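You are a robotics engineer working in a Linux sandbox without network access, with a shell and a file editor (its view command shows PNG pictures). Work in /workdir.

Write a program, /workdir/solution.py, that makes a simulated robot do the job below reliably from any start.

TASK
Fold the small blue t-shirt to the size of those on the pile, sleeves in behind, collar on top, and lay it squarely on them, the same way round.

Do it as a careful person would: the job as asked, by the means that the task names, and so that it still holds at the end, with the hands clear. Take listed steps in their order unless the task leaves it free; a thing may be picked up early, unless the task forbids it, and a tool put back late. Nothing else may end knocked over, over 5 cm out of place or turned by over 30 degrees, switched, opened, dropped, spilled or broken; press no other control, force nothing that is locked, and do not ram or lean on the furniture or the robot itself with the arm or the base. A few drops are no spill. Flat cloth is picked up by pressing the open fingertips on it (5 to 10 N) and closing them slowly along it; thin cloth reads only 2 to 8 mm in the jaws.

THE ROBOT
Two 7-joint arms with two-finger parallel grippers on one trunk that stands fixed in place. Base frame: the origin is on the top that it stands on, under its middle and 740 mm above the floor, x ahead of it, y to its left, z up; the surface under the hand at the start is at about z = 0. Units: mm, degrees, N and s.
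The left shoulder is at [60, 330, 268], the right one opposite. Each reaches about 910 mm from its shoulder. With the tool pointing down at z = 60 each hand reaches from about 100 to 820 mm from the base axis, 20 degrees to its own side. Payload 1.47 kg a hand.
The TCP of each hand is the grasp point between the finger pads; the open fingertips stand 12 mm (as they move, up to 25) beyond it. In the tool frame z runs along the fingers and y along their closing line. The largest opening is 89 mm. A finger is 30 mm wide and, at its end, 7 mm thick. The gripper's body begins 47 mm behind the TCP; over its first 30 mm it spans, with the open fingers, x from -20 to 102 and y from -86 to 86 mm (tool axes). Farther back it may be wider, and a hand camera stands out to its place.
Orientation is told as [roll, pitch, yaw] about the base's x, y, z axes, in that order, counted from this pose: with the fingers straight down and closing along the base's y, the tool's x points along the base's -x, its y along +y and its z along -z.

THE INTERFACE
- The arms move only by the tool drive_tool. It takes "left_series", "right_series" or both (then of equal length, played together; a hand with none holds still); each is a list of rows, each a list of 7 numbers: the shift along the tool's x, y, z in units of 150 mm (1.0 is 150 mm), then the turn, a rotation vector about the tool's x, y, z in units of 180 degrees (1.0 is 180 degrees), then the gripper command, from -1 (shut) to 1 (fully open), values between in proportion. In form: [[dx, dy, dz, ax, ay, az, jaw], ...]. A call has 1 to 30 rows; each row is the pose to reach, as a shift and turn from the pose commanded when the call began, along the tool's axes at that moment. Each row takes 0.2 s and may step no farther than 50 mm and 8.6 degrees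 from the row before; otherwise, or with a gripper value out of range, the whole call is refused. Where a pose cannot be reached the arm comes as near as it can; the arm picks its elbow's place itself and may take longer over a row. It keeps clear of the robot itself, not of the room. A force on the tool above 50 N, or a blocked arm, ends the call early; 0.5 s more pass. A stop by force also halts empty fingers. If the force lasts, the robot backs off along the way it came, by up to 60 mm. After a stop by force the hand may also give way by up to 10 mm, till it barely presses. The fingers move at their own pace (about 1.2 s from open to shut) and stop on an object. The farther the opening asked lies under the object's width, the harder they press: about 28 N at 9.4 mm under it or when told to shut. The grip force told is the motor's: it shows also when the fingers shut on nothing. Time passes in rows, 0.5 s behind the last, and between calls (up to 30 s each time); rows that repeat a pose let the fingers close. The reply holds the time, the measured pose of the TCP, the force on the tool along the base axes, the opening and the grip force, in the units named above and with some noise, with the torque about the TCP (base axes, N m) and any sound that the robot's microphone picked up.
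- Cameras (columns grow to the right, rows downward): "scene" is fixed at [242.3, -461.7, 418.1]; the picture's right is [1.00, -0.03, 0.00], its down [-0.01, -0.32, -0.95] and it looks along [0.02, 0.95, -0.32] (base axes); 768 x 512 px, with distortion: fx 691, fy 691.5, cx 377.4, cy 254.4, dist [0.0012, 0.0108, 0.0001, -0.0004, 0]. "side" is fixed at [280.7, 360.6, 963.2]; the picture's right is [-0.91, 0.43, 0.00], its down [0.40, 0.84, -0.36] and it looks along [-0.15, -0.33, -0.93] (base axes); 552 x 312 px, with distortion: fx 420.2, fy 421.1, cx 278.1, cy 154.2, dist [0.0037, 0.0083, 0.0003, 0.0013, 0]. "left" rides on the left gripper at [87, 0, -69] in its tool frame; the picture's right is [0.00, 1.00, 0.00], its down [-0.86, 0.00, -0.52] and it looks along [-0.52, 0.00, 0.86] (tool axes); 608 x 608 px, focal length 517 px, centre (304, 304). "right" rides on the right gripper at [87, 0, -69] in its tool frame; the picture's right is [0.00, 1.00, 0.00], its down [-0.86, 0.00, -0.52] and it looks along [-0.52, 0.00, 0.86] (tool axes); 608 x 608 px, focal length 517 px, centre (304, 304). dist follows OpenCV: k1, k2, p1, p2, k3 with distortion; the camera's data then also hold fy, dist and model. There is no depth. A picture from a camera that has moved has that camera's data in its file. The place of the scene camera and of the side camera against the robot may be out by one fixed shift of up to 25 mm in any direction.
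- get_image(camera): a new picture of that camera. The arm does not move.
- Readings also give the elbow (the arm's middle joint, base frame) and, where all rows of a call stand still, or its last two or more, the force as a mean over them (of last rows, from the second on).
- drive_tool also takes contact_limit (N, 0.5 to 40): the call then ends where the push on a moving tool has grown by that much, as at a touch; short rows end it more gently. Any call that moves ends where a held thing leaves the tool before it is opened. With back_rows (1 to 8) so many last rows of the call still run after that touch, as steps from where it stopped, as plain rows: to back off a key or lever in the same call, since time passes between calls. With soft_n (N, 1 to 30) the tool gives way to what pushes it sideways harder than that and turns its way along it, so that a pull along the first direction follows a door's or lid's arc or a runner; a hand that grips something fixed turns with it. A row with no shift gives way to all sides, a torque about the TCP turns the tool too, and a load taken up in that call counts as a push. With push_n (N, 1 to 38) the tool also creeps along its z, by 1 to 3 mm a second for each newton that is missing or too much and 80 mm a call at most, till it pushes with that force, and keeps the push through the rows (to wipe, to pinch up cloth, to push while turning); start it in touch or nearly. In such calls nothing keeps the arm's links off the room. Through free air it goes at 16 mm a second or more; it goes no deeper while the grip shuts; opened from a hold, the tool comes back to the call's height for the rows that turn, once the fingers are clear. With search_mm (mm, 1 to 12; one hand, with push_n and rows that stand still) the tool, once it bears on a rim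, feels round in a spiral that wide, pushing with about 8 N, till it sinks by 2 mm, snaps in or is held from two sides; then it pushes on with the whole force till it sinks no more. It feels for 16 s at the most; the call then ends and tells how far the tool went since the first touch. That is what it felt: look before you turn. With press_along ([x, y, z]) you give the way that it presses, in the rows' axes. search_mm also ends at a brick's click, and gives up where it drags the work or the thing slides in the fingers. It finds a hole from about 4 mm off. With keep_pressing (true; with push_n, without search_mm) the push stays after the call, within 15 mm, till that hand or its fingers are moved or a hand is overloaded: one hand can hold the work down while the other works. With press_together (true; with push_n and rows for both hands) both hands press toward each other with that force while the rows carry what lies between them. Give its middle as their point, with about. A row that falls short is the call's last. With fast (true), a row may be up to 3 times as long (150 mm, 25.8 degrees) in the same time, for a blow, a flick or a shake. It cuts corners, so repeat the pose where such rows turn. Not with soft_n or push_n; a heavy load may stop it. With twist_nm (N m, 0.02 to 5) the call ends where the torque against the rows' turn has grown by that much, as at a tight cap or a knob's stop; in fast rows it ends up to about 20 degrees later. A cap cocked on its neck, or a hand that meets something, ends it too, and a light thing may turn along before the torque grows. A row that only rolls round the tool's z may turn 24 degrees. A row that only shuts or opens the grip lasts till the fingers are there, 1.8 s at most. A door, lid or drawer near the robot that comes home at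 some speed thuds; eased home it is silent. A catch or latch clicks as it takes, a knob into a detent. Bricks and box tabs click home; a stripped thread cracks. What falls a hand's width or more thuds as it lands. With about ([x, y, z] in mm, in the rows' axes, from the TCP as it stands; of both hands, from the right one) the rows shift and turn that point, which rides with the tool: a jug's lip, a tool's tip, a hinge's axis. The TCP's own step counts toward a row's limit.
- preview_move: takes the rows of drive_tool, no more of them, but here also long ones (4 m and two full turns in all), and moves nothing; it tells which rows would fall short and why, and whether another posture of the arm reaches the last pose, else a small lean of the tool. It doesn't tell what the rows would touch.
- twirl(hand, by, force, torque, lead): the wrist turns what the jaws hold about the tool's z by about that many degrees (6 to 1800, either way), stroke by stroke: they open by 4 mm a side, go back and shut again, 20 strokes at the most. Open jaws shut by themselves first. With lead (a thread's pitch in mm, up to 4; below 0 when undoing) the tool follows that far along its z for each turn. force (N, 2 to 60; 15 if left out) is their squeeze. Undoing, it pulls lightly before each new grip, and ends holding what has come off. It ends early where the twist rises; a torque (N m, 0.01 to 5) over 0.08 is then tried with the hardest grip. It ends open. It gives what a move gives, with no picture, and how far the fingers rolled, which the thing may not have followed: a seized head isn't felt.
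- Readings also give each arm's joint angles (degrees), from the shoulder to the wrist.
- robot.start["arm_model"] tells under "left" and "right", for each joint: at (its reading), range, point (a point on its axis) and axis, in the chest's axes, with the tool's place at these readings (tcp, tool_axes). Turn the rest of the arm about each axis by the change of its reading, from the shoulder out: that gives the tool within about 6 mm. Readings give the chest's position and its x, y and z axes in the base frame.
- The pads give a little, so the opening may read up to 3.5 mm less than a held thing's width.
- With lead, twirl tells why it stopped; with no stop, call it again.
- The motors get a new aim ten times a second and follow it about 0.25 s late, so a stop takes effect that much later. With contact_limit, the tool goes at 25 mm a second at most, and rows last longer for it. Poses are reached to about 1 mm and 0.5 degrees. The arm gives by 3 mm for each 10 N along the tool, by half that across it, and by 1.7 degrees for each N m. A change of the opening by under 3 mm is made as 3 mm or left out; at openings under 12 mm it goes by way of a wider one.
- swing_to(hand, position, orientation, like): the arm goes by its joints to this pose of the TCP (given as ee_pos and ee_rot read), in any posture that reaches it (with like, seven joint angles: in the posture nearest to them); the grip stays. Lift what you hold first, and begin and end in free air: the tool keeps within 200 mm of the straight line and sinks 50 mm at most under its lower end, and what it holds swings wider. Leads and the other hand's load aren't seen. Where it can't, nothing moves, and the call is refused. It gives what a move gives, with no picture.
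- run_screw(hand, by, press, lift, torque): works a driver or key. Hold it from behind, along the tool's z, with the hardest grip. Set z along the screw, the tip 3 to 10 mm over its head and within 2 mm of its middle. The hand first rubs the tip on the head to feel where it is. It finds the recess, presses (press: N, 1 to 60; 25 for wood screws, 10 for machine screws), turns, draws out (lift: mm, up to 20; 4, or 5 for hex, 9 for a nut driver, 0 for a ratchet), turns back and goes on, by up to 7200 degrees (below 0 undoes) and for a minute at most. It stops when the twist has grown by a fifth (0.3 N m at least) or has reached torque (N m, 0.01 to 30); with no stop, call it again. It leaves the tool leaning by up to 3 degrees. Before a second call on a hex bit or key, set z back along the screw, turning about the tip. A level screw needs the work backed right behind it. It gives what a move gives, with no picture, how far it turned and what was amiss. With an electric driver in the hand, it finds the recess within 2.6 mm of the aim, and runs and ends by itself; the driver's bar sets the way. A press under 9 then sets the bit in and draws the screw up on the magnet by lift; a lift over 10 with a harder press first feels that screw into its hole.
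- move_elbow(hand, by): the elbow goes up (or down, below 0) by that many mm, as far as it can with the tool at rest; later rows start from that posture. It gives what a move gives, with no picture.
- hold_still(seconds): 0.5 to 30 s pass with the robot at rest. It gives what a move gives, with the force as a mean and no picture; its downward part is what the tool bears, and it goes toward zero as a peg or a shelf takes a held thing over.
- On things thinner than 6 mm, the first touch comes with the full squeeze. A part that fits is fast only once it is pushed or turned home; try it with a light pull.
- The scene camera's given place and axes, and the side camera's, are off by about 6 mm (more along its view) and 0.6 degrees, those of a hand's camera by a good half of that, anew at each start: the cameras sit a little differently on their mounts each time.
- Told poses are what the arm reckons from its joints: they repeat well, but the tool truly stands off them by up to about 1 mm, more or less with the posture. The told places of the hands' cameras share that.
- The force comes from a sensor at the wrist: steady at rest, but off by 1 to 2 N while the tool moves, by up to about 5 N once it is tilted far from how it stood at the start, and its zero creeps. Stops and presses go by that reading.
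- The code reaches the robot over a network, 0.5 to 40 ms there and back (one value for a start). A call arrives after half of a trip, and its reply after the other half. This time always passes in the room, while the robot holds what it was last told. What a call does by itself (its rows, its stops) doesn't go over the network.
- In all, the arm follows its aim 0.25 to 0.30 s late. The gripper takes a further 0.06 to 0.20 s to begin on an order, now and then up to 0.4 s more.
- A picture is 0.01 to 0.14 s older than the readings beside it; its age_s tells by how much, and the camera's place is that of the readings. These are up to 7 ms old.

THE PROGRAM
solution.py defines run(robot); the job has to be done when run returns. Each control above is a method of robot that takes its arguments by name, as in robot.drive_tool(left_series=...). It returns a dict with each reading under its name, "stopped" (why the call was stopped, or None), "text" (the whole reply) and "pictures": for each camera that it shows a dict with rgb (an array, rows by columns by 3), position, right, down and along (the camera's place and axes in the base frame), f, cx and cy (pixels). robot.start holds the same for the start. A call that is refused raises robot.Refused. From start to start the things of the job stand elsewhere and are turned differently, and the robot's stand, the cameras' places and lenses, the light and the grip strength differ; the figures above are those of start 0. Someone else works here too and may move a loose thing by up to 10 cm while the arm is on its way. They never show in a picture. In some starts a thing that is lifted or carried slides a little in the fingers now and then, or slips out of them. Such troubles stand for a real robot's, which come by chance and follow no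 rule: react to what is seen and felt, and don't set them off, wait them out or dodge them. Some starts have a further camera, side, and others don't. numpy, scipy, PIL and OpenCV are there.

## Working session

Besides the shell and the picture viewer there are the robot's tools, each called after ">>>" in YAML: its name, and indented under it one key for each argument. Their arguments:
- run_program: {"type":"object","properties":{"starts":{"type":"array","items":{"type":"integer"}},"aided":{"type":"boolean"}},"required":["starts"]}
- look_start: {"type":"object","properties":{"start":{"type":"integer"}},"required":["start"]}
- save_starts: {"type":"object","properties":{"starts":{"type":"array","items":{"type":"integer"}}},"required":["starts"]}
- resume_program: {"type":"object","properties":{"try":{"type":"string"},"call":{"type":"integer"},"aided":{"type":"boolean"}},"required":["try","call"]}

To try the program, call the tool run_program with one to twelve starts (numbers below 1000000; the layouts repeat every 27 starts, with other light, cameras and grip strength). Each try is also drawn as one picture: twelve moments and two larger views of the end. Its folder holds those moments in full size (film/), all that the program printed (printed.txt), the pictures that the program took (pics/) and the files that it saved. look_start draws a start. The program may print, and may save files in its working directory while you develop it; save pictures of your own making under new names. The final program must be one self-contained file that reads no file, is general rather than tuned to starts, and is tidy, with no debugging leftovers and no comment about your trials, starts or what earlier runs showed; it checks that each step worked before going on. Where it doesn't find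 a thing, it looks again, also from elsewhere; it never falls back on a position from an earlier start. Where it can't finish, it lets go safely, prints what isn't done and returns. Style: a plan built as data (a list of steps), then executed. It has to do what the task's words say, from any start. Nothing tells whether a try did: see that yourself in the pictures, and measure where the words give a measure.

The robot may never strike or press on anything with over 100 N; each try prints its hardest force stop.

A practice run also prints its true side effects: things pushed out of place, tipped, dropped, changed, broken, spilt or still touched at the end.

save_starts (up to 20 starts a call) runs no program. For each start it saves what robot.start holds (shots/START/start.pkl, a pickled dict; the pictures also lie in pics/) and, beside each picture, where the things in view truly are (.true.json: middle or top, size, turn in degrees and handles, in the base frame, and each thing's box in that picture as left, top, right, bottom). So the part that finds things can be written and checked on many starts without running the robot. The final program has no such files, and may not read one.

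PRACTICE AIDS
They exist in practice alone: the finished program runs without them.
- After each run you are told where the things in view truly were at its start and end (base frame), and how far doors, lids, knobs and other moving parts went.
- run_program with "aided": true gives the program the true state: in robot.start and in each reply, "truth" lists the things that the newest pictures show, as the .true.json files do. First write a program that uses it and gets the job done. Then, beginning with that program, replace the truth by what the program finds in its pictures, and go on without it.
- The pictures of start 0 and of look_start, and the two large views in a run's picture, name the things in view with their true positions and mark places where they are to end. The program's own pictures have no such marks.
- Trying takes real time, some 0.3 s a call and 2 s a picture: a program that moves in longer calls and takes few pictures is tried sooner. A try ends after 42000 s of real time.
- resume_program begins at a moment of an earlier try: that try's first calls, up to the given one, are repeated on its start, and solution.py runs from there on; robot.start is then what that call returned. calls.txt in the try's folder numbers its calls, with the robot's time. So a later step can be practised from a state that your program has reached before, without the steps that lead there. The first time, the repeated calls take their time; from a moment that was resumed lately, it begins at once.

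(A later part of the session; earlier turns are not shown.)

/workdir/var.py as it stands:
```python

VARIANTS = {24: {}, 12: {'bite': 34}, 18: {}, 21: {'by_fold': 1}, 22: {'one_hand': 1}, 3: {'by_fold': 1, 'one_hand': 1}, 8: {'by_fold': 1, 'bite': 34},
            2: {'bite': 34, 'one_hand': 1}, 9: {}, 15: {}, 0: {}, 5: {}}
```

```bash
cd /workdir && ls && cat mk.sh && wc -l base.py top.py plan.py folds.py job.py var.py dev.py && cat base.py
```

```text
air.py
base.py
dev.py
e1.py
e2.py
e3.py
e4.py
e5.py
e6.py
ex.py
fake.py
folds.py
job.py
kin.py
lib0.py
mk.sh
mv.py
pics
plan.py
runs
sheet.py
shots
solution.py
start0
summ.py
tmp
top.py
tv.py
var.py
vis0.py
#!/bin/bash
cat "$@" dev.py > solution.py
  202 base.py
  123 top.py
  165 plan.py
  151 folds.py
  348 job.py
    3 var.py
   47 dev.py
 1039 total
from itertools import combinations, permutations

import cv2
import numpy as np
from scipy import ndimage
from scipy.optimize import least_squares, minimize
from scipy.spatial import cKDTree
from scipy.spatial.transform import Rotation

HANDS = ("left", "right")
SIDE = {"left": 1, "right": -1}
OTHER = {"left": "right", "right": "left"}
TOOL_DOWN = np.diag([-1.0, 1.0, -1.0])
CAMERA_IN_TOOL = np.array([87.0, 0.0, -69.0])
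CAMERA_SLANT = 31.1
OPEN = 89.0
BASES = {"left": np.array([60.0, 330.0, 268.0]), "right": np.array([60.0, -330.0, 268.0])}


def norm(v):
    return np.linalg.norm(v, axis=-1)


def unit(v):
    return v / np.maximum(norm(v)[..., None], 1e-9)


def heading(v):
    v = np.asarray(v, float)
    return np.degrees(np.arctan2(v[..., 1], v[..., 0]))


def toward(angle):
    return np.stack([np.cos(np.radians(angle)), np.sin(np.radians(angle))], -1)


def wrap(angle):
    return (angle + 180.0) % 360.0 - 180.0


def turned(v, angle):
    c, s = toward(angle)
    return np.asarray(v, float) @ np.array([[c, s], [-s, c]])


def tip_length(opening):
    """How far the fingertips stand beyond the TCP."""
    return np.sqrt(55.0 ** 2 - (opening / 2 - 9) ** 2) - 30.0


# A pose is [x, y, z, spin, lean x, lean y, opening]: spin is the heading of the hand's camera
# side, lean the angle from straight down times the way that the fingers point.

def pose(xy, z, spin, lean=(0, 0), opening=0.0):
    return np.array([xy[0], xy[1], z, spin, lean[0], lean[1], opening], float)


def changed(p, xy=None, z=None, spin=None, lean=None, opening=None):
    p = p.copy()
    for where, value in ((slice(0, 2), xy), (2, z), (3, spin), (slice(4, 6), lean), (6, opening)):
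        if value is not None:
            p[where] = value
    return p


def axes_of(poses):
    """The tool's axes as columns, for one pose or an array of them."""
    flat = np.radians(np.reshape(poses, (-1, 7)))
    zero = np.zeros(len(flat))
    turn = Rotation.from_rotvec(np.c_[flat[:, 5], -flat[:, 4], zero]) * Rotation.from_rotvec(np.c_[zero, zero, flat[:, 3] + np.pi])
    return (turn.as_matrix() @ TOOL_DOWN).reshape(np.shape(poses)[:-1] + (3, 3))


def bearing(hand, xy):
    return heading(np.asarray(xy)[..., :2] - BASES[hand][:2])


def eye(position, spin, pitch):
    """Pose that puts the camera at position, looking pitch degrees from straight down, over the fingers."""
    p = pose((0, 0), 0, spin, toward(spin) * (CAMERA_SLANT - pitch), OPEN)
    p[:3] = np.asarray(position, float) - axes_of(p) @ CAMERA_IN_TOOL
    return p


class Setback(Exception):
    """A step did not work out; the job goes on from a new look."""


class Arms:
    """Moves the hands through poses and keeps what was last commanded."""

    def __init__(self, robot):
        self.robot = robot
        self.reply = robot.start
        self.at = {}
        for hand in HANDS:
            opening = self.opening(hand)
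            self.at[hand] = pose((0, 0), 0, 0, opening=0.0 if opening < 12 else opening)
            self.adopt(hand)

    def opening(self, hand):
        return self.reply[hand + "_opening"]

    def force(self, hand):
        return np.array(self.reply[hand + "_ft_force"])

    def position(self, hand):
        return np.array(self.reply[hand + "_ee_pos"], float)

    def adopt(self, hand):
        """Takes the measured pose as the commanded one."""
        turn = Rotation.from_euler("xyz", self.reply[hand + "_ee_rot"], degrees=True).as_matrix()
        z = (turn @ TOOL_DOWN)[:, 2]
        lean = unit(z[:2]) * np.degrees(np.arccos(np.clip(-z[2], -1, 1)))
        upright = cv2.Rodrigues(np.radians([-lean[1], lean[0], 0.0]))[0] @ turn
        place = self.position(hand)
        if self.force(hand)[2] > 3:
            place[2] -= 0.3 * self.force(hand)[2]
        wound = bearing(hand, place) + SIDE[hand] * self.reply[hand + "_joint angles"][6]
        spin = wound + wrap(heading(upright[:, 0]) + 180 - wound)
        self.at[hand] = pose(place, place[2], spin, lean, self.at[hand][6])

    def rows(self, paths, step, turn):
        """Cuts the paths, which pass their way points together, into rows."""
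        last = {h: self.at[h] for h in paths}
        rows = {h: [] for h in paths}
        for k in range(max(map(len, paths.values()))):
            goal = {h: path[min(k, len(path) - 1)] for h, path in paths.items()}
            count = 1
            for h in paths:
                d = goal[h] - last[h]
                angle = np.hypot(d[3], np.linalg.norm(d[4:6]))
                while True:
                    count = max(count, int(np.ceil(max(np.linalg.norm(d[:3]) / step, angle / turn) - 1e-6)))
                    frames = axes_of(np.linspace(last[h], goal[h], count + 1))
                    cosine = min(np.trace(a.T @ b) for a, b in zip(frames, frames[1:])) / 2 - 0.5
                    if cosine > np.cos(np.radians(turn + 0.2)):
                        break
                    count += 1
            for h in paths:
                rows[h] += [last[h] + (goal[h] - last[h]) * i / count for i in range(1, count + 1)]
            last = goal
        return rows

    def go(self, paths, step=48.0, turn=8.2, **options):
        """Plays the paths (hand: pose or list of poses); returns why it stopped early, or None."""
        paths = {h: p if isinstance(p, list) else [p] for h, p in paths.items()}
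        rows = self.rows(paths, step, turn)
        for first in range(0, len(next(iter(rows.values()))), 30):
            series = {}
            for hand, poses in rows.items():
                origin, frame = self.at[hand][:3], axes_of(self.at[hand])
                series[hand + "_series"] = [
                    [*map(float, (p[:3] - origin) @ frame / 150),
                     *map(float, Rotation.from_matrix(frame.T @ axes_of(p)).as_rotvec() / np.pi),
                     float(np.clip(2 * p[6] / OPEN - 1, -1, 1))] for p in poses[first:first + 30]]
            self.reply = self.robot.drive_tool(**series, **options)
            stopped = self.reply["stopped"]
            for hand, poses in rows.items():
                self.at[hand] = poses[first:first + 30][-1].copy()
                short = f"{hand} hand out of reach" in self.reply["text"]
                if stopped or short or "push_n" in options or np.linalg.norm(self.at[hand][:3] - self.position(hand)) > 8:
                    self.adopt(hand)
            if stopped:
                return stopped
        return None

    def picture(self, camera):
        return self.robot.get_image(camera=camera)["pictures"][camera]


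def project(picture, points):
    d = np.asarray(points, float) - picture["position"]
    depth = np.maximum(d @ picture["along"], 1e-3)
    return np.stack([picture["cx"] + picture["f"] * (d @ picture["right"]) / depth,
                     picture["cy"] + picture["f"] * (d @ picture["down"]) / depth], -1)


def on_plane(picture, pixels, z):
    pixels = np.asarray(pixels, float)
    rays = (picture["along"] + (pixels[..., :1] - picture["cx"]) / picture["f"] * picture["right"]
            + (pixels[..., 1:] - picture["cy"]) / picture["f"] * picture["down"])
    return (picture["position"] + rays * (z - picture["position"][2]) / rays[..., 2:])[..., :2]


def finger_shade():
    mask = np.zeros((608, 608), np.uint8)
    left = np.array([[0, 445], [30, 383], [92, 383], [128, 495], [92, 608], [0, 608]])
    cv2.fillPoly(mask, [left, np.array([[608, 445], [572, 383], [490, 383], [457, 490], [495, 608], [608, 608]])], 1)
    return mask.astype(bool)


FINGERS = finger_shade()


def disc(radius):
    return cv2.getStructuringElement(cv2.MORPH_ELLIPSE, (2 * radius + 1, 2 * radius + 1))


def blueness(rgb, blur):
    smooth = cv2.GaussianBlur(rgb.astype(np.float32), (0, 0), blur)
    return (smooth[..., 2] - smooth[..., 0]) / (smooth[..., 2] + smooth[..., 0] + 12), smooth.max(2)
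```

```bash
cd /workdir && cat top.py plan.py
```

```text
# The table is mapped in square cells; rows run along x and columns along y.

CELL = 2.0
GRID_ORIGIN = np.array([-100.0, -900.0])
GRID_SHAPE = (500, 900)


def cells(xy):
    """Map pixels (column, row) of places on the table."""
    return ((np.asarray(xy, float) - GRID_ORIGIN) / CELL)[..., ::-1]


def places(pixels):
    return np.asarray(pixels, float)[..., ::-1] * CELL + GRID_ORIGIN


GRID = places(np.dstack(np.indices(GRID_SHAPE)[::-1]))


def sample(grid, xy):
    where = np.moveaxis(cells(xy)[..., ::-1], -1, 0)
    return ndimage.map_coordinates(grid, where.reshape(2, -1), order=1, mode="nearest").reshape(where.shape[1:])


def filled(polygon):
    mask = np.zeros(GRID_SHAPE, np.uint8)
    cv2.fillPoly(mask, [np.round(cells(polygon) * 8).astype(np.int32)], 1, shift=3)
    return mask.astype(bool)


def depth_in(mask):
    """Distance to the mask's edge, below zero outside of it."""
    inside, outside = (cv2.distanceTransform(m.astype(np.uint8), cv2.DIST_L2, 5) for m in (mask, ~mask))
    return np.where(mask, inside - 0.5, 0.5 - outside) * CELL


def patches(mask, least):
    """The connected parts of at least that area, largest first."""
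    labels, _ = ndimage.label(mask)
    areas = np.bincount(labels.ravel())[1:] * CELL ** 2
    return [labels == i + 1 for i in np.argsort(-areas) if areas[i] >= least]


class View:
    """A picture as a map of the plane at height z."""

    def __init__(self, picture, z):
        self.picture = picture
        self.eye = np.asarray(picture["position"], float)
        uv = np.clip(project(picture, np.dstack([GRID, np.full(GRID_SHAPE, z)])), -50, 700).astype(np.float32)
        clear = cv2.erode((~FINGERS).astype(np.uint8), disc(2), borderValue=0)
        self.rgb = cv2.remap(picture["rgb"], uv, None, cv2.INTER_LINEAR, borderMode=cv2.BORDER_REPLICATE)
        self.seen = cv2.remap(clear, uv, None, cv2.INTER_NEAREST).astype(bool)
        blue, self.bright = blueness(self.rgb, 0.6)
        wood = blue[self.seen & (blue < -0.08)]
        self.blue = blue - (np.median(wood) if len(wood) else -0.25)
        self.cloth = self.find_cloth()

    def find_cloth(self):
        bluish = (self.blue > 0.25) & (self.bright > 8) & self.seen
        labels, count = ndimage.label(cv2.morphologyEx(bluish.astype(np.uint8), cv2.MORPH_OPEN, disc(1)))
        index = np.arange(count + 1)
        dyed = ndimage.sum(self.blue > 0.37, labels, index) > np.maximum(150, 0.4 * np.bincount(labels.ravel()))
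        dyed[0] = False
        return ndimage.binary_fill_holes(dyed[labels])

    def logo(self, patch):
        """Where the pale print shows on a patch of cloth."""
        inner = depth_in(patch) > 5
        if not inner.any():
            return inner
        pale = (self.bright > 1.3 * np.median(self.bright[patch])) & (self.blue < 0.7 * np.median(self.blue[patch]))
        return cv2.morphologyEx((inner & pale).astype(np.uint8), cv2.MORPH_OPEN, disc(1)).astype(bool)

    def whole(self, patch):
        return not (cv2.dilate(patch.astype(np.uint8), disc(2)).astype(bool) & ~self.seen).any()

    def edges(self):
        shade = np.log(cv2.GaussianBlur(self.rgb.astype(np.float32), (0, 0), 1.3) + 10)
        slope = np.hypot(*np.gradient(shade, axis=(0, 1))).max(2)
        return slope > 0.06


def outline(mask, spacing=3.0):
    """Evenly spaced points round the largest patch, counter-clockwise."""
    contours = cv2.findContours(mask.astype(np.uint8), cv2.RETR_EXTERNAL, cv2.CHAIN_APPROX_NONE)[0]
    contour = places(max(contours, key=cv2.contourArea)[:, 0])
    return resample(ndimage.gaussian_filter1d(contour, 1.0, axis=0, mode="wrap"), spacing)


def resample(polygon, spacing):
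    if cv2.contourArea(polygon.astype(np.float32), oriented=True) < 0:
        polygon = polygon[::-1]
    ring = np.vstack([polygon, polygon[:1]])
    run = np.r_[0, np.cumsum(np.linalg.norm(np.diff(ring, axis=0), axis=1))]
    at = np.linspace(0, run[-1], int(run[-1] / spacing), endpoint=False)
    return np.stack([np.interp(at, run, ring[:, 0]), np.interp(at, run, ring[:, 1])], 1)


def tips(ring, arm=11, widest=135):
    """The outline's outward corners, sharpest first: (place, inward direction, angle)."""
    a, b = np.roll(ring, arm, 0) - ring, np.roll(ring, -arm, 0) - ring
    angle = np.degrees(np.arctan2(b[:, 0] * a[:, 1] - b[:, 1] * a[:, 0], (a * b).sum(1))) % 360
    sharp = (angle == ndimage.minimum_filter1d(angle, 2 * arm - 3, mode="wrap")) & (angle < widest)
    found = [(ring[i], unit(unit(a[i]) + unit(b[i])), angle[i]) for i in np.flatnonzero(sharp)]
    return sorted(found, key=lambda tip: tip[2])


def merged(views, layers):
    """Takes each cell from the view that sees it most squarely."""
    distance = [np.where(v.seen, np.linalg.norm(GRID - v.eye[:2], axis=2), 1e6) for v in views]
    return np.choose(np.argmin(distance, axis=0), layers) & (np.min(distance, axis=0) < 1e6)


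def bare_top(views, cloth):
    """The table top that lies open round the cloth, and under it."""
    blocked = merged(views, [v.edges() for v in views]) | ~np.any([v.seen for v in views], axis=0)
    blocked &= depth_in(np.any([v.cloth for v in views], axis=0)) < -35
    wide = depth_in(~blocked) > 30
    labels, _ = ndimage.label(wide)
    return depth_in(labels == np.bincount(labels[cloth & wide]).argmax()) > -30


# An arm is a chain of balls: column, upper arm, forearm, wrist, gripper, camera and fingers.

COLUMN = np.array([[0.0, 0.0, -210.0], [0.0, 0.0, -110.0], [0.0, 0.0, 0.0]])
HAND_BALLS = np.array([[0, 0, -247], [0, 0, -170], [0, 0, -100], [0, 40, -60], [0, -40, -60], [80, 0, -75], [0, 0, 0]], float)
RADII = np.array([62, 55, 72, 65, 65, 65, 55, 50, 52, 48, 45, 45, 30, 30, 28, 22], float)
MAST = np.array([[0.0, 0.0, 40.0], [0.0, 0.0, 110.0], [-40.0, 0.0, 250.0], [-60.0, 0.0, 400.0]])
FINGERTIP = 24.0
AMPLE = 25.0
PARTED, BRUSH = 30.0, 36.0
LEANS = np.vstack([[0, 0]] + [size * toward(np.arange(0, 360, 45)) for size in (13, 27, 42)])
RIDGE_LEANS = np.linspace(-30, 30, len(LEANS))


def arm_balls(hand, poses):
    """Middles of the balls, and the distance from the shoulder to the wrist."""
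    axes, shoulder = axes_of(poses), BASES[hand]
    lower = poses[..., None, :3] + HAND_BALLS @ np.swapaxes(axes, -1, -2)
    z, reach = axes[..., 2], lower[..., 0, :] - shoulder
    reach = reach - 76 * unit(reach - z * (reach * z).sum(-1, keepdims=True))
    span, line = norm(reach), unit(reach)
    along = np.clip((span ** 2 + 298 ** 2 - 351 ** 2) / (2 * span + 1e-6), -297, 297)[..., None]
    elbow = along * line + np.sqrt(298 ** 2 - along ** 2) * unit([0, 0, 1] - line * line[..., 2:])
    links = [elbow * t for t in (0.35, 0.7, 1)] + [elbow + (reach - elbow) * t for t in (0.33, 0.66, 1)]
    column = np.broadcast_to(COLUMN, lower.shape[:-2] + COLUMN.shape)
    return np.concatenate([shoulder + column, shoulder + np.stack(links, -2), lower], -2), span


def gap(a, a_radii, b, b_radii):
    squared = (a * a).sum(-1)[..., None] + (b * b).sum(-1)[..., None, :] - 2 * a @ np.swapaxes(b, -1, -2)
    return (np.sqrt(np.maximum(squared, 0)) - a_radii[:, None] - b_radii).min((-1, -2))


class Room:
    """Where the table top is free, and how well the arms fit over it."""

    def __init__(self, top, pile):
        rows = np.flatnonzero(top.sum(1) > 100)
        self.wall = GRID[rows[-1], 0, 0] + 10
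        self.free = depth_in(top & ~pile)
        self.clear_of_tall = depth_in(top | (GRID[..., 0] < self.wall - 170)) + 10

    def ease(self, hand, poses):
        """Room to spare for one arm, in mm, and its balls."""
        balls, span = arm_balls(hand, poses)
        lower, radii = balls[..., 8:, :], RADII[8:]
        low = sample(self.free, lower[..., :2]) - radii + 20
        low = np.maximum(low, 3 * (lower[..., 2] - radii - 55))
        tall = np.maximum(sample(self.clear_of_tall, lower[..., :2]), lower[..., 2] - 220)
        tall = np.minimum(tall, self.wall - lower[..., 0]) - radii
        limits = [636 - span, span - 140, low.min(-1), tall.min(-1), gap(lower, radii, balls[..., :3, :], RADII[:3]),
                  gap(lower, radii, MAST, np.full(len(MAST), 55.0)), 3 * (lower[..., :-1, 2] - radii[:-1] - 15).min(-1)]
        return np.min(limits, axis=0), balls

    def ease_of_both(self, poses):
        (left, left_balls), (right, right_balls) = (self.ease(hand, poses[hand]) for hand in HANDS)
        return np.minimum(np.minimum(left, right), gap(left_balls, RADII, right_balls, RADII))

    def wound(self, hand, path, other, held_spin):
        """Spins along a path: turned by half turns to suit the wrist, with the camera off the other hand."""
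        out = bearing(hand, path)
        if held_spin is not None:
            return path[:, 3] + 180 * np.round((held_spin - path[0, 3]) / 180)
        choices = [path[:, 3] + 180 * k for k in range(-3, 4)]

        def trouble(spins):
            facing = 0 if other is None else (toward(spins) * unit(other - path)[:, :2]).sum(-1).max()
            return max(np.abs(spins - out).max() - 160, 0) + 10 * facing + 0.02 * np.abs(spins - out).max()
        return min(choices, key=trouble)

    def fit(self, paths, held=None):
        """Turns paths of the fingertips into paths of the hands, leaned as far as they need to be.

        Unless the hands hold the cloth already (held: their poses), the first point is a pinch, at which
        both fingers have to stand level. Returns the room to spare and the paths."""
        options, ease, balls, strain = {}, {}, {}, 0
        for hand, path in paths.items():
            path = np.array(path)
            other = np.array(paths[OTHER[hand]]) if len(paths) == 2 else None
            spins, out = self.wound(hand, path, other, held[hand][3] if held else None), bearing(hand, path)
            path[:, 3] = np.clip(spins, out - 162, out + 162)
            strain = max(strain, np.abs(spins - path[:, 3]).max())
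            poses = np.repeat(path[:, None], len(LEANS), 1)
            poses[..., 4:6] += LEANS
            if not held:
                poses[0, :, 4:6] = RIDGE_LEANS[:, None] * toward(path[0, 3])
            axes = axes_of(poses)
            poses[..., :3] -= FINGERTIP * axes[..., 2]
            poses[..., 2] += 15 * np.abs(axes[..., 2, 0]) + (7 + poses[..., 6] / 2) * np.abs(axes[..., 2, 1])
            options[hand] = poses
            ease[hand], balls[hand] = self.ease(hand, poses)
        cost = {h: 0.25 * norm(options[h][..., 4:6] - np.array(paths[h])[:, None, 4:6]) for h in paths}
        if len(paths) == 2:
            spare = np.minimum(np.minimum(ease["left"][:, :, None], ease["right"][:, None]),
                               gap(balls["left"][:, :, None], RADII, balls["right"][:, None], RADII))
            merit = np.minimum(spare, AMPLE) - cost["left"][:, :, None] - cost["right"][:, None]
            picks = dict(zip(HANDS, np.divmod(merit.reshape(len(merit), -1).argmax(1), len(LEANS))))
        else:
            (hand,) = paths
            merit = np.minimum(ease[hand], AMPLE) - cost[hand]
            picks = {hand: merit.argmax(1)}
        worst = merit.reshape(len(merit), -1).max(1).min() - max(strain - 10, 0)
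        return worst, {h: [poses[i] for poses, i in zip(options[h], picks[h])] for h in paths}

    def best_fit(self, first, second):
        """Fits two fingertip paths to the hands, whichever way round suits them better."""
        ways = ({"left": first, "right": second}, {"left": second, "right": first})
        return max((self.fit(way) for way in ways), key=lambda fitted: fitted[0])

    def site(self, footprint, merit, angles):
        """The frame at which the footprint lies on free table and merit(frame) is best."""
        x, y = np.meshgrid(np.arange(120, 740, 30.0), np.arange(-420, 560, 30.0))
        middle = footprint.mean(0)
        frames, rough = [], []
        for angle in angles:
            spread = Frame((0, 0), angle).to_table(footprint - middle)
            centres = np.c_[x.ravel(), y.ravel()]
            lying = np.minimum(sample(self.free, centres[:, None] + spread).min(1), AMPLE)
            far = np.max([norm(centres - BASES[hand][:2]) for hand in HANDS], axis=0)
            rough.append(lying - 0.15 * np.abs(far - 480) - 0.1 * abs(wrap(angle - np.mean(angles))))
            frames.append(np.c_[centres, np.full(len(centres), angle)])
        frames, rough = np.vstack(frames), np.concatenate(rough)

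        def framed(q):
            return Frame(q[:2] - Frame((0, 0), q[2]).to_table(middle), q[2])

        def worth(q):
            lying = min(sample(self.free, framed(q).to_table(footprint)).min() + 10, AMPLE)
            parts = np.r_[lying, merit(framed(q))]
            return parts.min() + 0.3 * parts.mean()

        seeds = []
        for q in frames[np.argsort(-rough)[:600]]:
            if len(seeds) < 14 and all(norm((q - seed) * [1, 1, 4]) > 70 for seed in seeds):
                seeds.append(q)
        best = max(seeds, key=worth)
        simplex = best + np.vstack([np.zeros(3), np.diag([25, 30, 10])])
        found = minimize(lambda q: -worth(q), best, method="Nelder-Mead", options={"initial_simplex": simplex, "maxfev": 45})
        return framed(found.x)


class Frame:
    """Axes on the table: u across a shirt, to the left, and v down from its collar, which points along angle."""

    def __init__(self, origin, angle):
        self.origin, self.angle = np.asarray(origin, float), float(angle)
        self.axes = np.array([toward(self.angle + 90), -toward(self.angle)])

    def to_table(self, uv):
        return self.origin + np.asarray(uv, float) @ self.axes

    def from_table(self, xy):
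        return (np.asarray(xy, float) - self.origin) @ self.axes.T

    def path(self, points, ridge, lets_go=True):
        """Fingertip path through (u, v, z) points; ridge is the way of the pinched fold, from the collar's.

        Letting go takes one more point: the parted fingers brush on over the edge that they held."""
        points = np.array(points, float)
        path = [pose(self.to_table(p[:2]), p[2], self.angle + ridge) for p in points]
        if lets_go:
            path[-1][6] = PARTED
            path.append(changed(path[-1], xy=path[-1][:2] + BRUSH * unit(path[-1][:2] - path[-2][:2])))
        return path
```

```bash
cd /workdir && cat folds.py var.py dev.py
```

```text
# The shirt lying flat, as (u, v) points from the middle of its collar round one side to the hem.

HALF_WIDTH, LENGTH = 158.0, 445.0
HALF_SHAPE = np.array([[0, 20], [28, 15], [50, 0], [141, 48], [252, 115], [194, 199], [HALF_WIDTH, 186], [HALF_WIDTH, LENGTH]])
SHAPE = np.vstack([HALF_SHAPE, HALF_SHAPE[:0:-1] * [-1, 1]])
FOOTPRINT = np.vstack([resample(SHAPE * [0.94, 1], 40), [(u, v) for u in (-70, 70) for v in (100, 220, 340)]])
CUFF = np.array([228.0, 150.0])
BITE = 28.0
JAWS = 42.0
INSET = BITE - JAWS / 2
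LOOP = 13.0
TAPER = 12.0
HANG = LENGTH - BITE
HEM_GRIP = 2 * HALF_WIDTH - 42
RIDGES = ((0, 0), (45, 6), (-45, 6), (90, 9))


def lay_paths(frame, width, wall):
    """Both hands carry the hanging shirt down and back, so that it trails out flat."""
    ahead = -frame.axes[1, 0]
    lead = 40 if ahead < 0.3 else np.clip((wall - 90 - frame.origin[0] - width / 2 * abs(frame.axes[0, 0])) / ahead, -70, 40)
    course = [(-lead, HANG + 55), (15 - lead, HANG), ((HANG - lead) / 2, 0.45 * HANG), (HANG, 9)]
    paths = [frame.path([(side * width / 2, v, z) for v, z in course], 90) for side in (1, -1)]
    return dict(zip(HANDS, paths if ahead > 0 else paths[::-1]))


def side_paths(frame, side, crease, sleeve, cuff, corner, ridge):
    """One hand on the sleeve and one on the hem's corner turn a side over onto the back.

    The sleeve is taken where it lies and drawn out to cuff first. All are (u, v) with u counted outward."""
    reach = cuff[0] - BITE - crease
    upper = [(sleeve[0] - INSET, sleeve[1], 0), (crease + reach - 3, cuff[1], 0.35 * reach), (crease + 0.35 * reach, cuff[1], 0.85 * reach),
             (crease - 0.25 * reach, cuff[1], 0.75 * reach), (crease - reach + LOOP, cuff[1], 16)]
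    inset = np.array([INSET, 20]) + abs(np.sin(np.radians(ridge))) * np.array([13, -8])
    u, v = corner - inset
    lower = [(u, v, 0), (corner[0] - BITE, v, 20), (crease + 10, v, 42), (crease - 22, v, 38),
             (2 * (crease - TAPER) - (corner[0] - BITE) + LOOP, v, 14)]
    return frame.path(np.array(upper) * [side, 1, 1], 0), frame.path(np.array(lower) * [side, 1, 1], ridge * side)


def fit_side(room, frame, side, crease, sleeve, cuff, corner, every=1):
    best = (-np.inf, None)
    for ridge, drawback in RIDGES:
        if best[0] < AMPLE - drawback - 3:
            spare, paths = room.best_fit(*(p[::every] for p in side_paths(frame, side, crease, sleeve, cuff, corner, ridge)))
            best = max(best, (spare - drawback, paths), key=lambda fitted: fitted[0])
    return best


def hem_paths(frame, grips, crease):
    """The hands carry the hem, which they take at the (u, v) of grips, over to the shoulders."""
    paths = []
    for u, hem in grips:
        arm = hem - BITE - crease
        course = [(hem - INSET, 0), (crease + 0.8 * arm, 0.35 * arm), (crease + 0.25 * arm, 0.75 * arm),
                  (crease - 0.35 * arm, 0.65 * arm), (crease - arm + 2 * LOOP, 24)]
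        paths.append(frame.path([(u, v, z) for v, z in course], 90))
    return paths


def lay_merit(room, frame, width):
    paths = lay_paths(frame, width, room.wall)
    outward = {hand: changed(path[0], spin=heading(path[0] - paths[OTHER[hand]][0])) for hand, path in paths.items()}
    return room.fit({hand: path[::2] for hand, path in paths.items()}, outward)[0]


def folding_merit(room, frame):
    corner = np.array([HALF_WIDTH, LENGTH])
    hem = hem_paths(frame, ((61, LENGTH), (-61, LENGTH)), 229)
    return [lay_merit(room, frame, HEM_GRIP), room.best_fit(*([path[0], path[2], path[5]] for path in hem))[0],
            *(fit_side(room, frame, side, 97, CUFF, CUFF, corner, every=4)[0] for side in (1, -1))]


def straight_edges(ring):
    """Edges of the outline that could be the hem, likeliest first: (doubt, first end, second end)."""
    index = cKDTree(ring).query([tip[0] for tip in tips(ring, widest=145)])[1]
    edges = []
    for first, last in permutations(index, 2):
        run = np.roll(ring, -first, 0)[:(last - first) % len(ring) + 1]
        length, along = norm(run[-1] - run[0]), unit(run[-1] - run[0])
        if not 250 < length < 350 or len(run) * 3 > 1.15 * length:
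            continue
        s, off = ((run[6:-6] - run[0]) @ np.array([along, turned(along, 90)]).T).T
        curve = np.polyval(np.polyfit(s, off, 2), s)
        legs = ring[first - 22] - run[0], ring[(last + 22) % len(ring)] - run[-1]
        slants = [wrap(heading(leg) - heading(along) - 90) for leg in legs]
        doubt = abs(length - 2 * HALF_WIDTH + 8) / 16 + (off - curve).std() / 1.2 + np.ptp(curve) / 15 + np.abs(slants).sum() / 50
        edges.append((doubt, run[0], run[-1]))
    return sorted((edge for edge in edges if edge[0] < 5.5), key=lambda edge: edge[0])


class Profile:
    """The edges of a patch of cloth in a shirt's frame."""

    ACROSS, DOWN = np.arange(-300, 301, 2.0), np.arange(-80, 541, 2.0)

    def __init__(self, patch, frame):
        self.frame = frame
        uv = np.dstack(np.meshgrid(self.ACROSS, self.DOWN))
        self.inside = sample(patch.astype(np.float32), frame.to_table(uv)) > 0.5

    def side(self, side, v):
        """How far out that side lies at these v."""
        return np.interp(v, self.DOWN, np.where(self.inside, side * self.ACROSS, -300).max(1) + 1)

    def top(self, u):
        return np.interp(u, self.ACROSS, np.where(self.inside, self.DOWN[:, None], 540).min(0) - 1)

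    def bottom(self, u):
        return np.interp(u, self.ACROSS, np.where(self.inside, self.DOWN[:, None], -80).max(0) + 1)


def shoulder_line(u):
    return np.interp(np.abs(u), *HALF_SHAPE[:4].T)


def settled(patch, frame, sides, span=(230, 400)):
    """The frame that fits the collar and the straight sides; sides tells their u where it is known."""
    depth = depth_in(patch)
    u, v = np.linspace(-80, 80, 21), np.linspace(*span, 12)
    collar = np.c_[u, shoulder_line(u)]
    free = [side for side, at in sides.items() if at is None]
    profile = Profile(patch, frame)

    def misfit(q):
        at = {**sides, **dict(zip(free, q[3:]))}
        points = np.vstack([collar] + [np.c_[np.full(len(v), side * at[side]), v] for side in at])
        moved = Frame(frame.origin + q[:2], frame.angle + q[2] / 4)
        return sample(depth, moved.to_table(points))
    start = np.r_[0, 0, 0, [np.median(profile.side(side, v)) for side in free]]
    q = least_squares(misfit, start, loss="soft_l1", f_scale=3.0, 
                      jac=lambda q: np.stack([misfit(q + e) - misfit(q - e) for e in np.eye(len(q))], 1) / 2).x
    return Frame(frame.origin + q[:2], frame.angle + q[2] / 4)


def lying_open(patch):
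    """The shirt's frame, if it lies spread out."""
    depth, middle = depth_in(patch), GRID[patch].mean(0)
    body = resample(SHAPE, 12)
    body = body[np.abs(body[:, 0]) <= HALF_WIDTH + 1]
    frames = [Frame(middle + down * toward(angle), angle) for angle in range(-180, 180, 5) for down in (215, 230, 245)]
    frame = min(frames, key=lambda f: np.minimum(np.abs(sample(depth, f.to_table(body))), 30).mean())
    frame = settled(patch, frame, {1: HALF_WIDTH, -1: HALF_WIDTH})
    profile = Profile(patch, frame)
    u, v = np.linspace(-80, 80, 21), np.linspace(240, 390, 16)
    sides = np.abs([profile.side(side, v) - HALF_WIDTH for side in (1, -1)])
    collar = np.abs(profile.top(u) - shoulder_line(u))
    fits = sides.mean() < 9 and sides.max() < 25 and collar.mean() < 9 and np.abs(profile.bottom(1.4 * u) - LENGTH).max() < 35
    return frame if fits else None

VARIANTS = {24: {}, 12: {'bite': 34}, 18: {}, 21: {'by_fold': 1}, 22: {'one_hand': 1}, 3: {'by_fold': 1, 'one_hand': 1}, 8: {'by_fold': 1, 'bite': 34},
            2: {'bite': 34, 'one_hand': 1}, 9: {}, 15: {}, 0: {}, 5: {}}


import pickle, time, sys, traceback, builtins
np.set_printoptions(precision=1, suppress=True, linewidth=220)
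_LOG = open('log.txt', 'w')
def print(*a, **k):
    _LOG.write(' '.join(map(str, a)) + '\n'); _LOG.flush()
class Spy:
    def __init__(s, robot):
        s.r = robot; s.start = robot.start; s.Refused = robot.Refused; s.t0 = time.time(); s.n = 0; s.last = robot.start; s.truth = robot.start.get('truth')
    def caller(s):
        f = sys._getframe(2)
        while f.f_code.co_name in ('go', 'picture', 'move', 'call', '<listcomp>', '<dictcomp>', 'carry', 'look', 'look_at_whole'): f = f.f_back
        return f.f_code.co_name
    def shirt(s):
        for t in s.truth or []:
            if t['name'].startswith('small'): return t
    def __getattr__(s, name):
        def call(**k):
            tag = s.caller(); rep = getattr(s.r, name)(**k)
            if name == 'preview_move': return rep
            s.n += 1; s.truth = rep.get('truth') or s.truth
            if name == 'get_image':
                P = rep['pictures'][k['camera']]
                P2 = dict(P, truth=rep.get('truth'), state={a: b for a, b in s.last.items() if a[:4] in ('left', 'righ')})
                pickle.dump(P2, open(f'v_{s.n:03d}_{tag}_{k["camera"]}.pkl', 'wb'))
                print(f'#{s.n} pic {tag} {k["camera"]}'); return rep
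            L = s.last = rep; r = lambda v: '[' + ' '.join(f'{x:.0f}' for x in v) + ']'
            rows = len(k.get('left_series') or k.get('right_series') or [])
            print(f"#{s.n} [{time.time()-s.t0:.0f}s t={L['time_s']:.1f}] {tag} n={rows}", *[f"{h[0]}:{r(L[h+'_ee_pos'][:2])[:-1]} {L[h+'_ee_pos'][2]}] {r(L[h+'_ee_rot'])} F{L[h+'_ft_force']} o{L[h+'_opening']} g{L[h+'_gripper_force']}" for h in HANDS if h + '_series' in k or name != 'drive_tool'])
            if L['stopped']: print('    STOP', L['stopped'][:150])
            for line in L['text'].split('\n'):
                if 'out of reach' in line or 'sound' in line or 'heard' in line: print('    NOTE', line[:220])
            t = s.shirt()
            if t and rep.get('truth'): print('      T', *[r(p) for p in t['own_corners'] + [t['neck']]], t['lies_open'], t['top_z'], 'q', r(L['left_joint angles']), r(L['right_joint angles']))
            return rep
        return call
_run = run
LAYOUT = {(292, 147): 0, (250, -51): 1, (351, -131): 2, (343, 5): 3, (369, -155): 4, (401, 285): 5, (298, 57): 6, (333, 174): 7, (296, 68): 8, (403, 135): 9, (346, -134): 10, (419, 197): 11, (313, -3): 12, (337, 72): 13, (309, 172): 14, (162, 74): 15, (298, 129): 16, (383, -79): 17, (321, 2): 18, (357, 3): 19, (444, 148): 20, (300, -40): 21, (327, 69): 22, (338, 233): 23, (325, 50): 24, (323, -122): 25, (345, 76): 26}
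VAR = {}
def run(robot):
    try:
        T = robot.start.get('truth'); k = T and LAYOUT.get(tuple(int(x) for x in T[0]['centre'][:2]))
        VAR.update(globals().get('VARIANTS', {}).get(k, {})); print('LAYOUT', k, VAR)
        _run(Spy(robot))
    except BaseException:
        print('CRASH', traceback.format_exc()); builtins.print(traceback.format_exc()[-300:])
```

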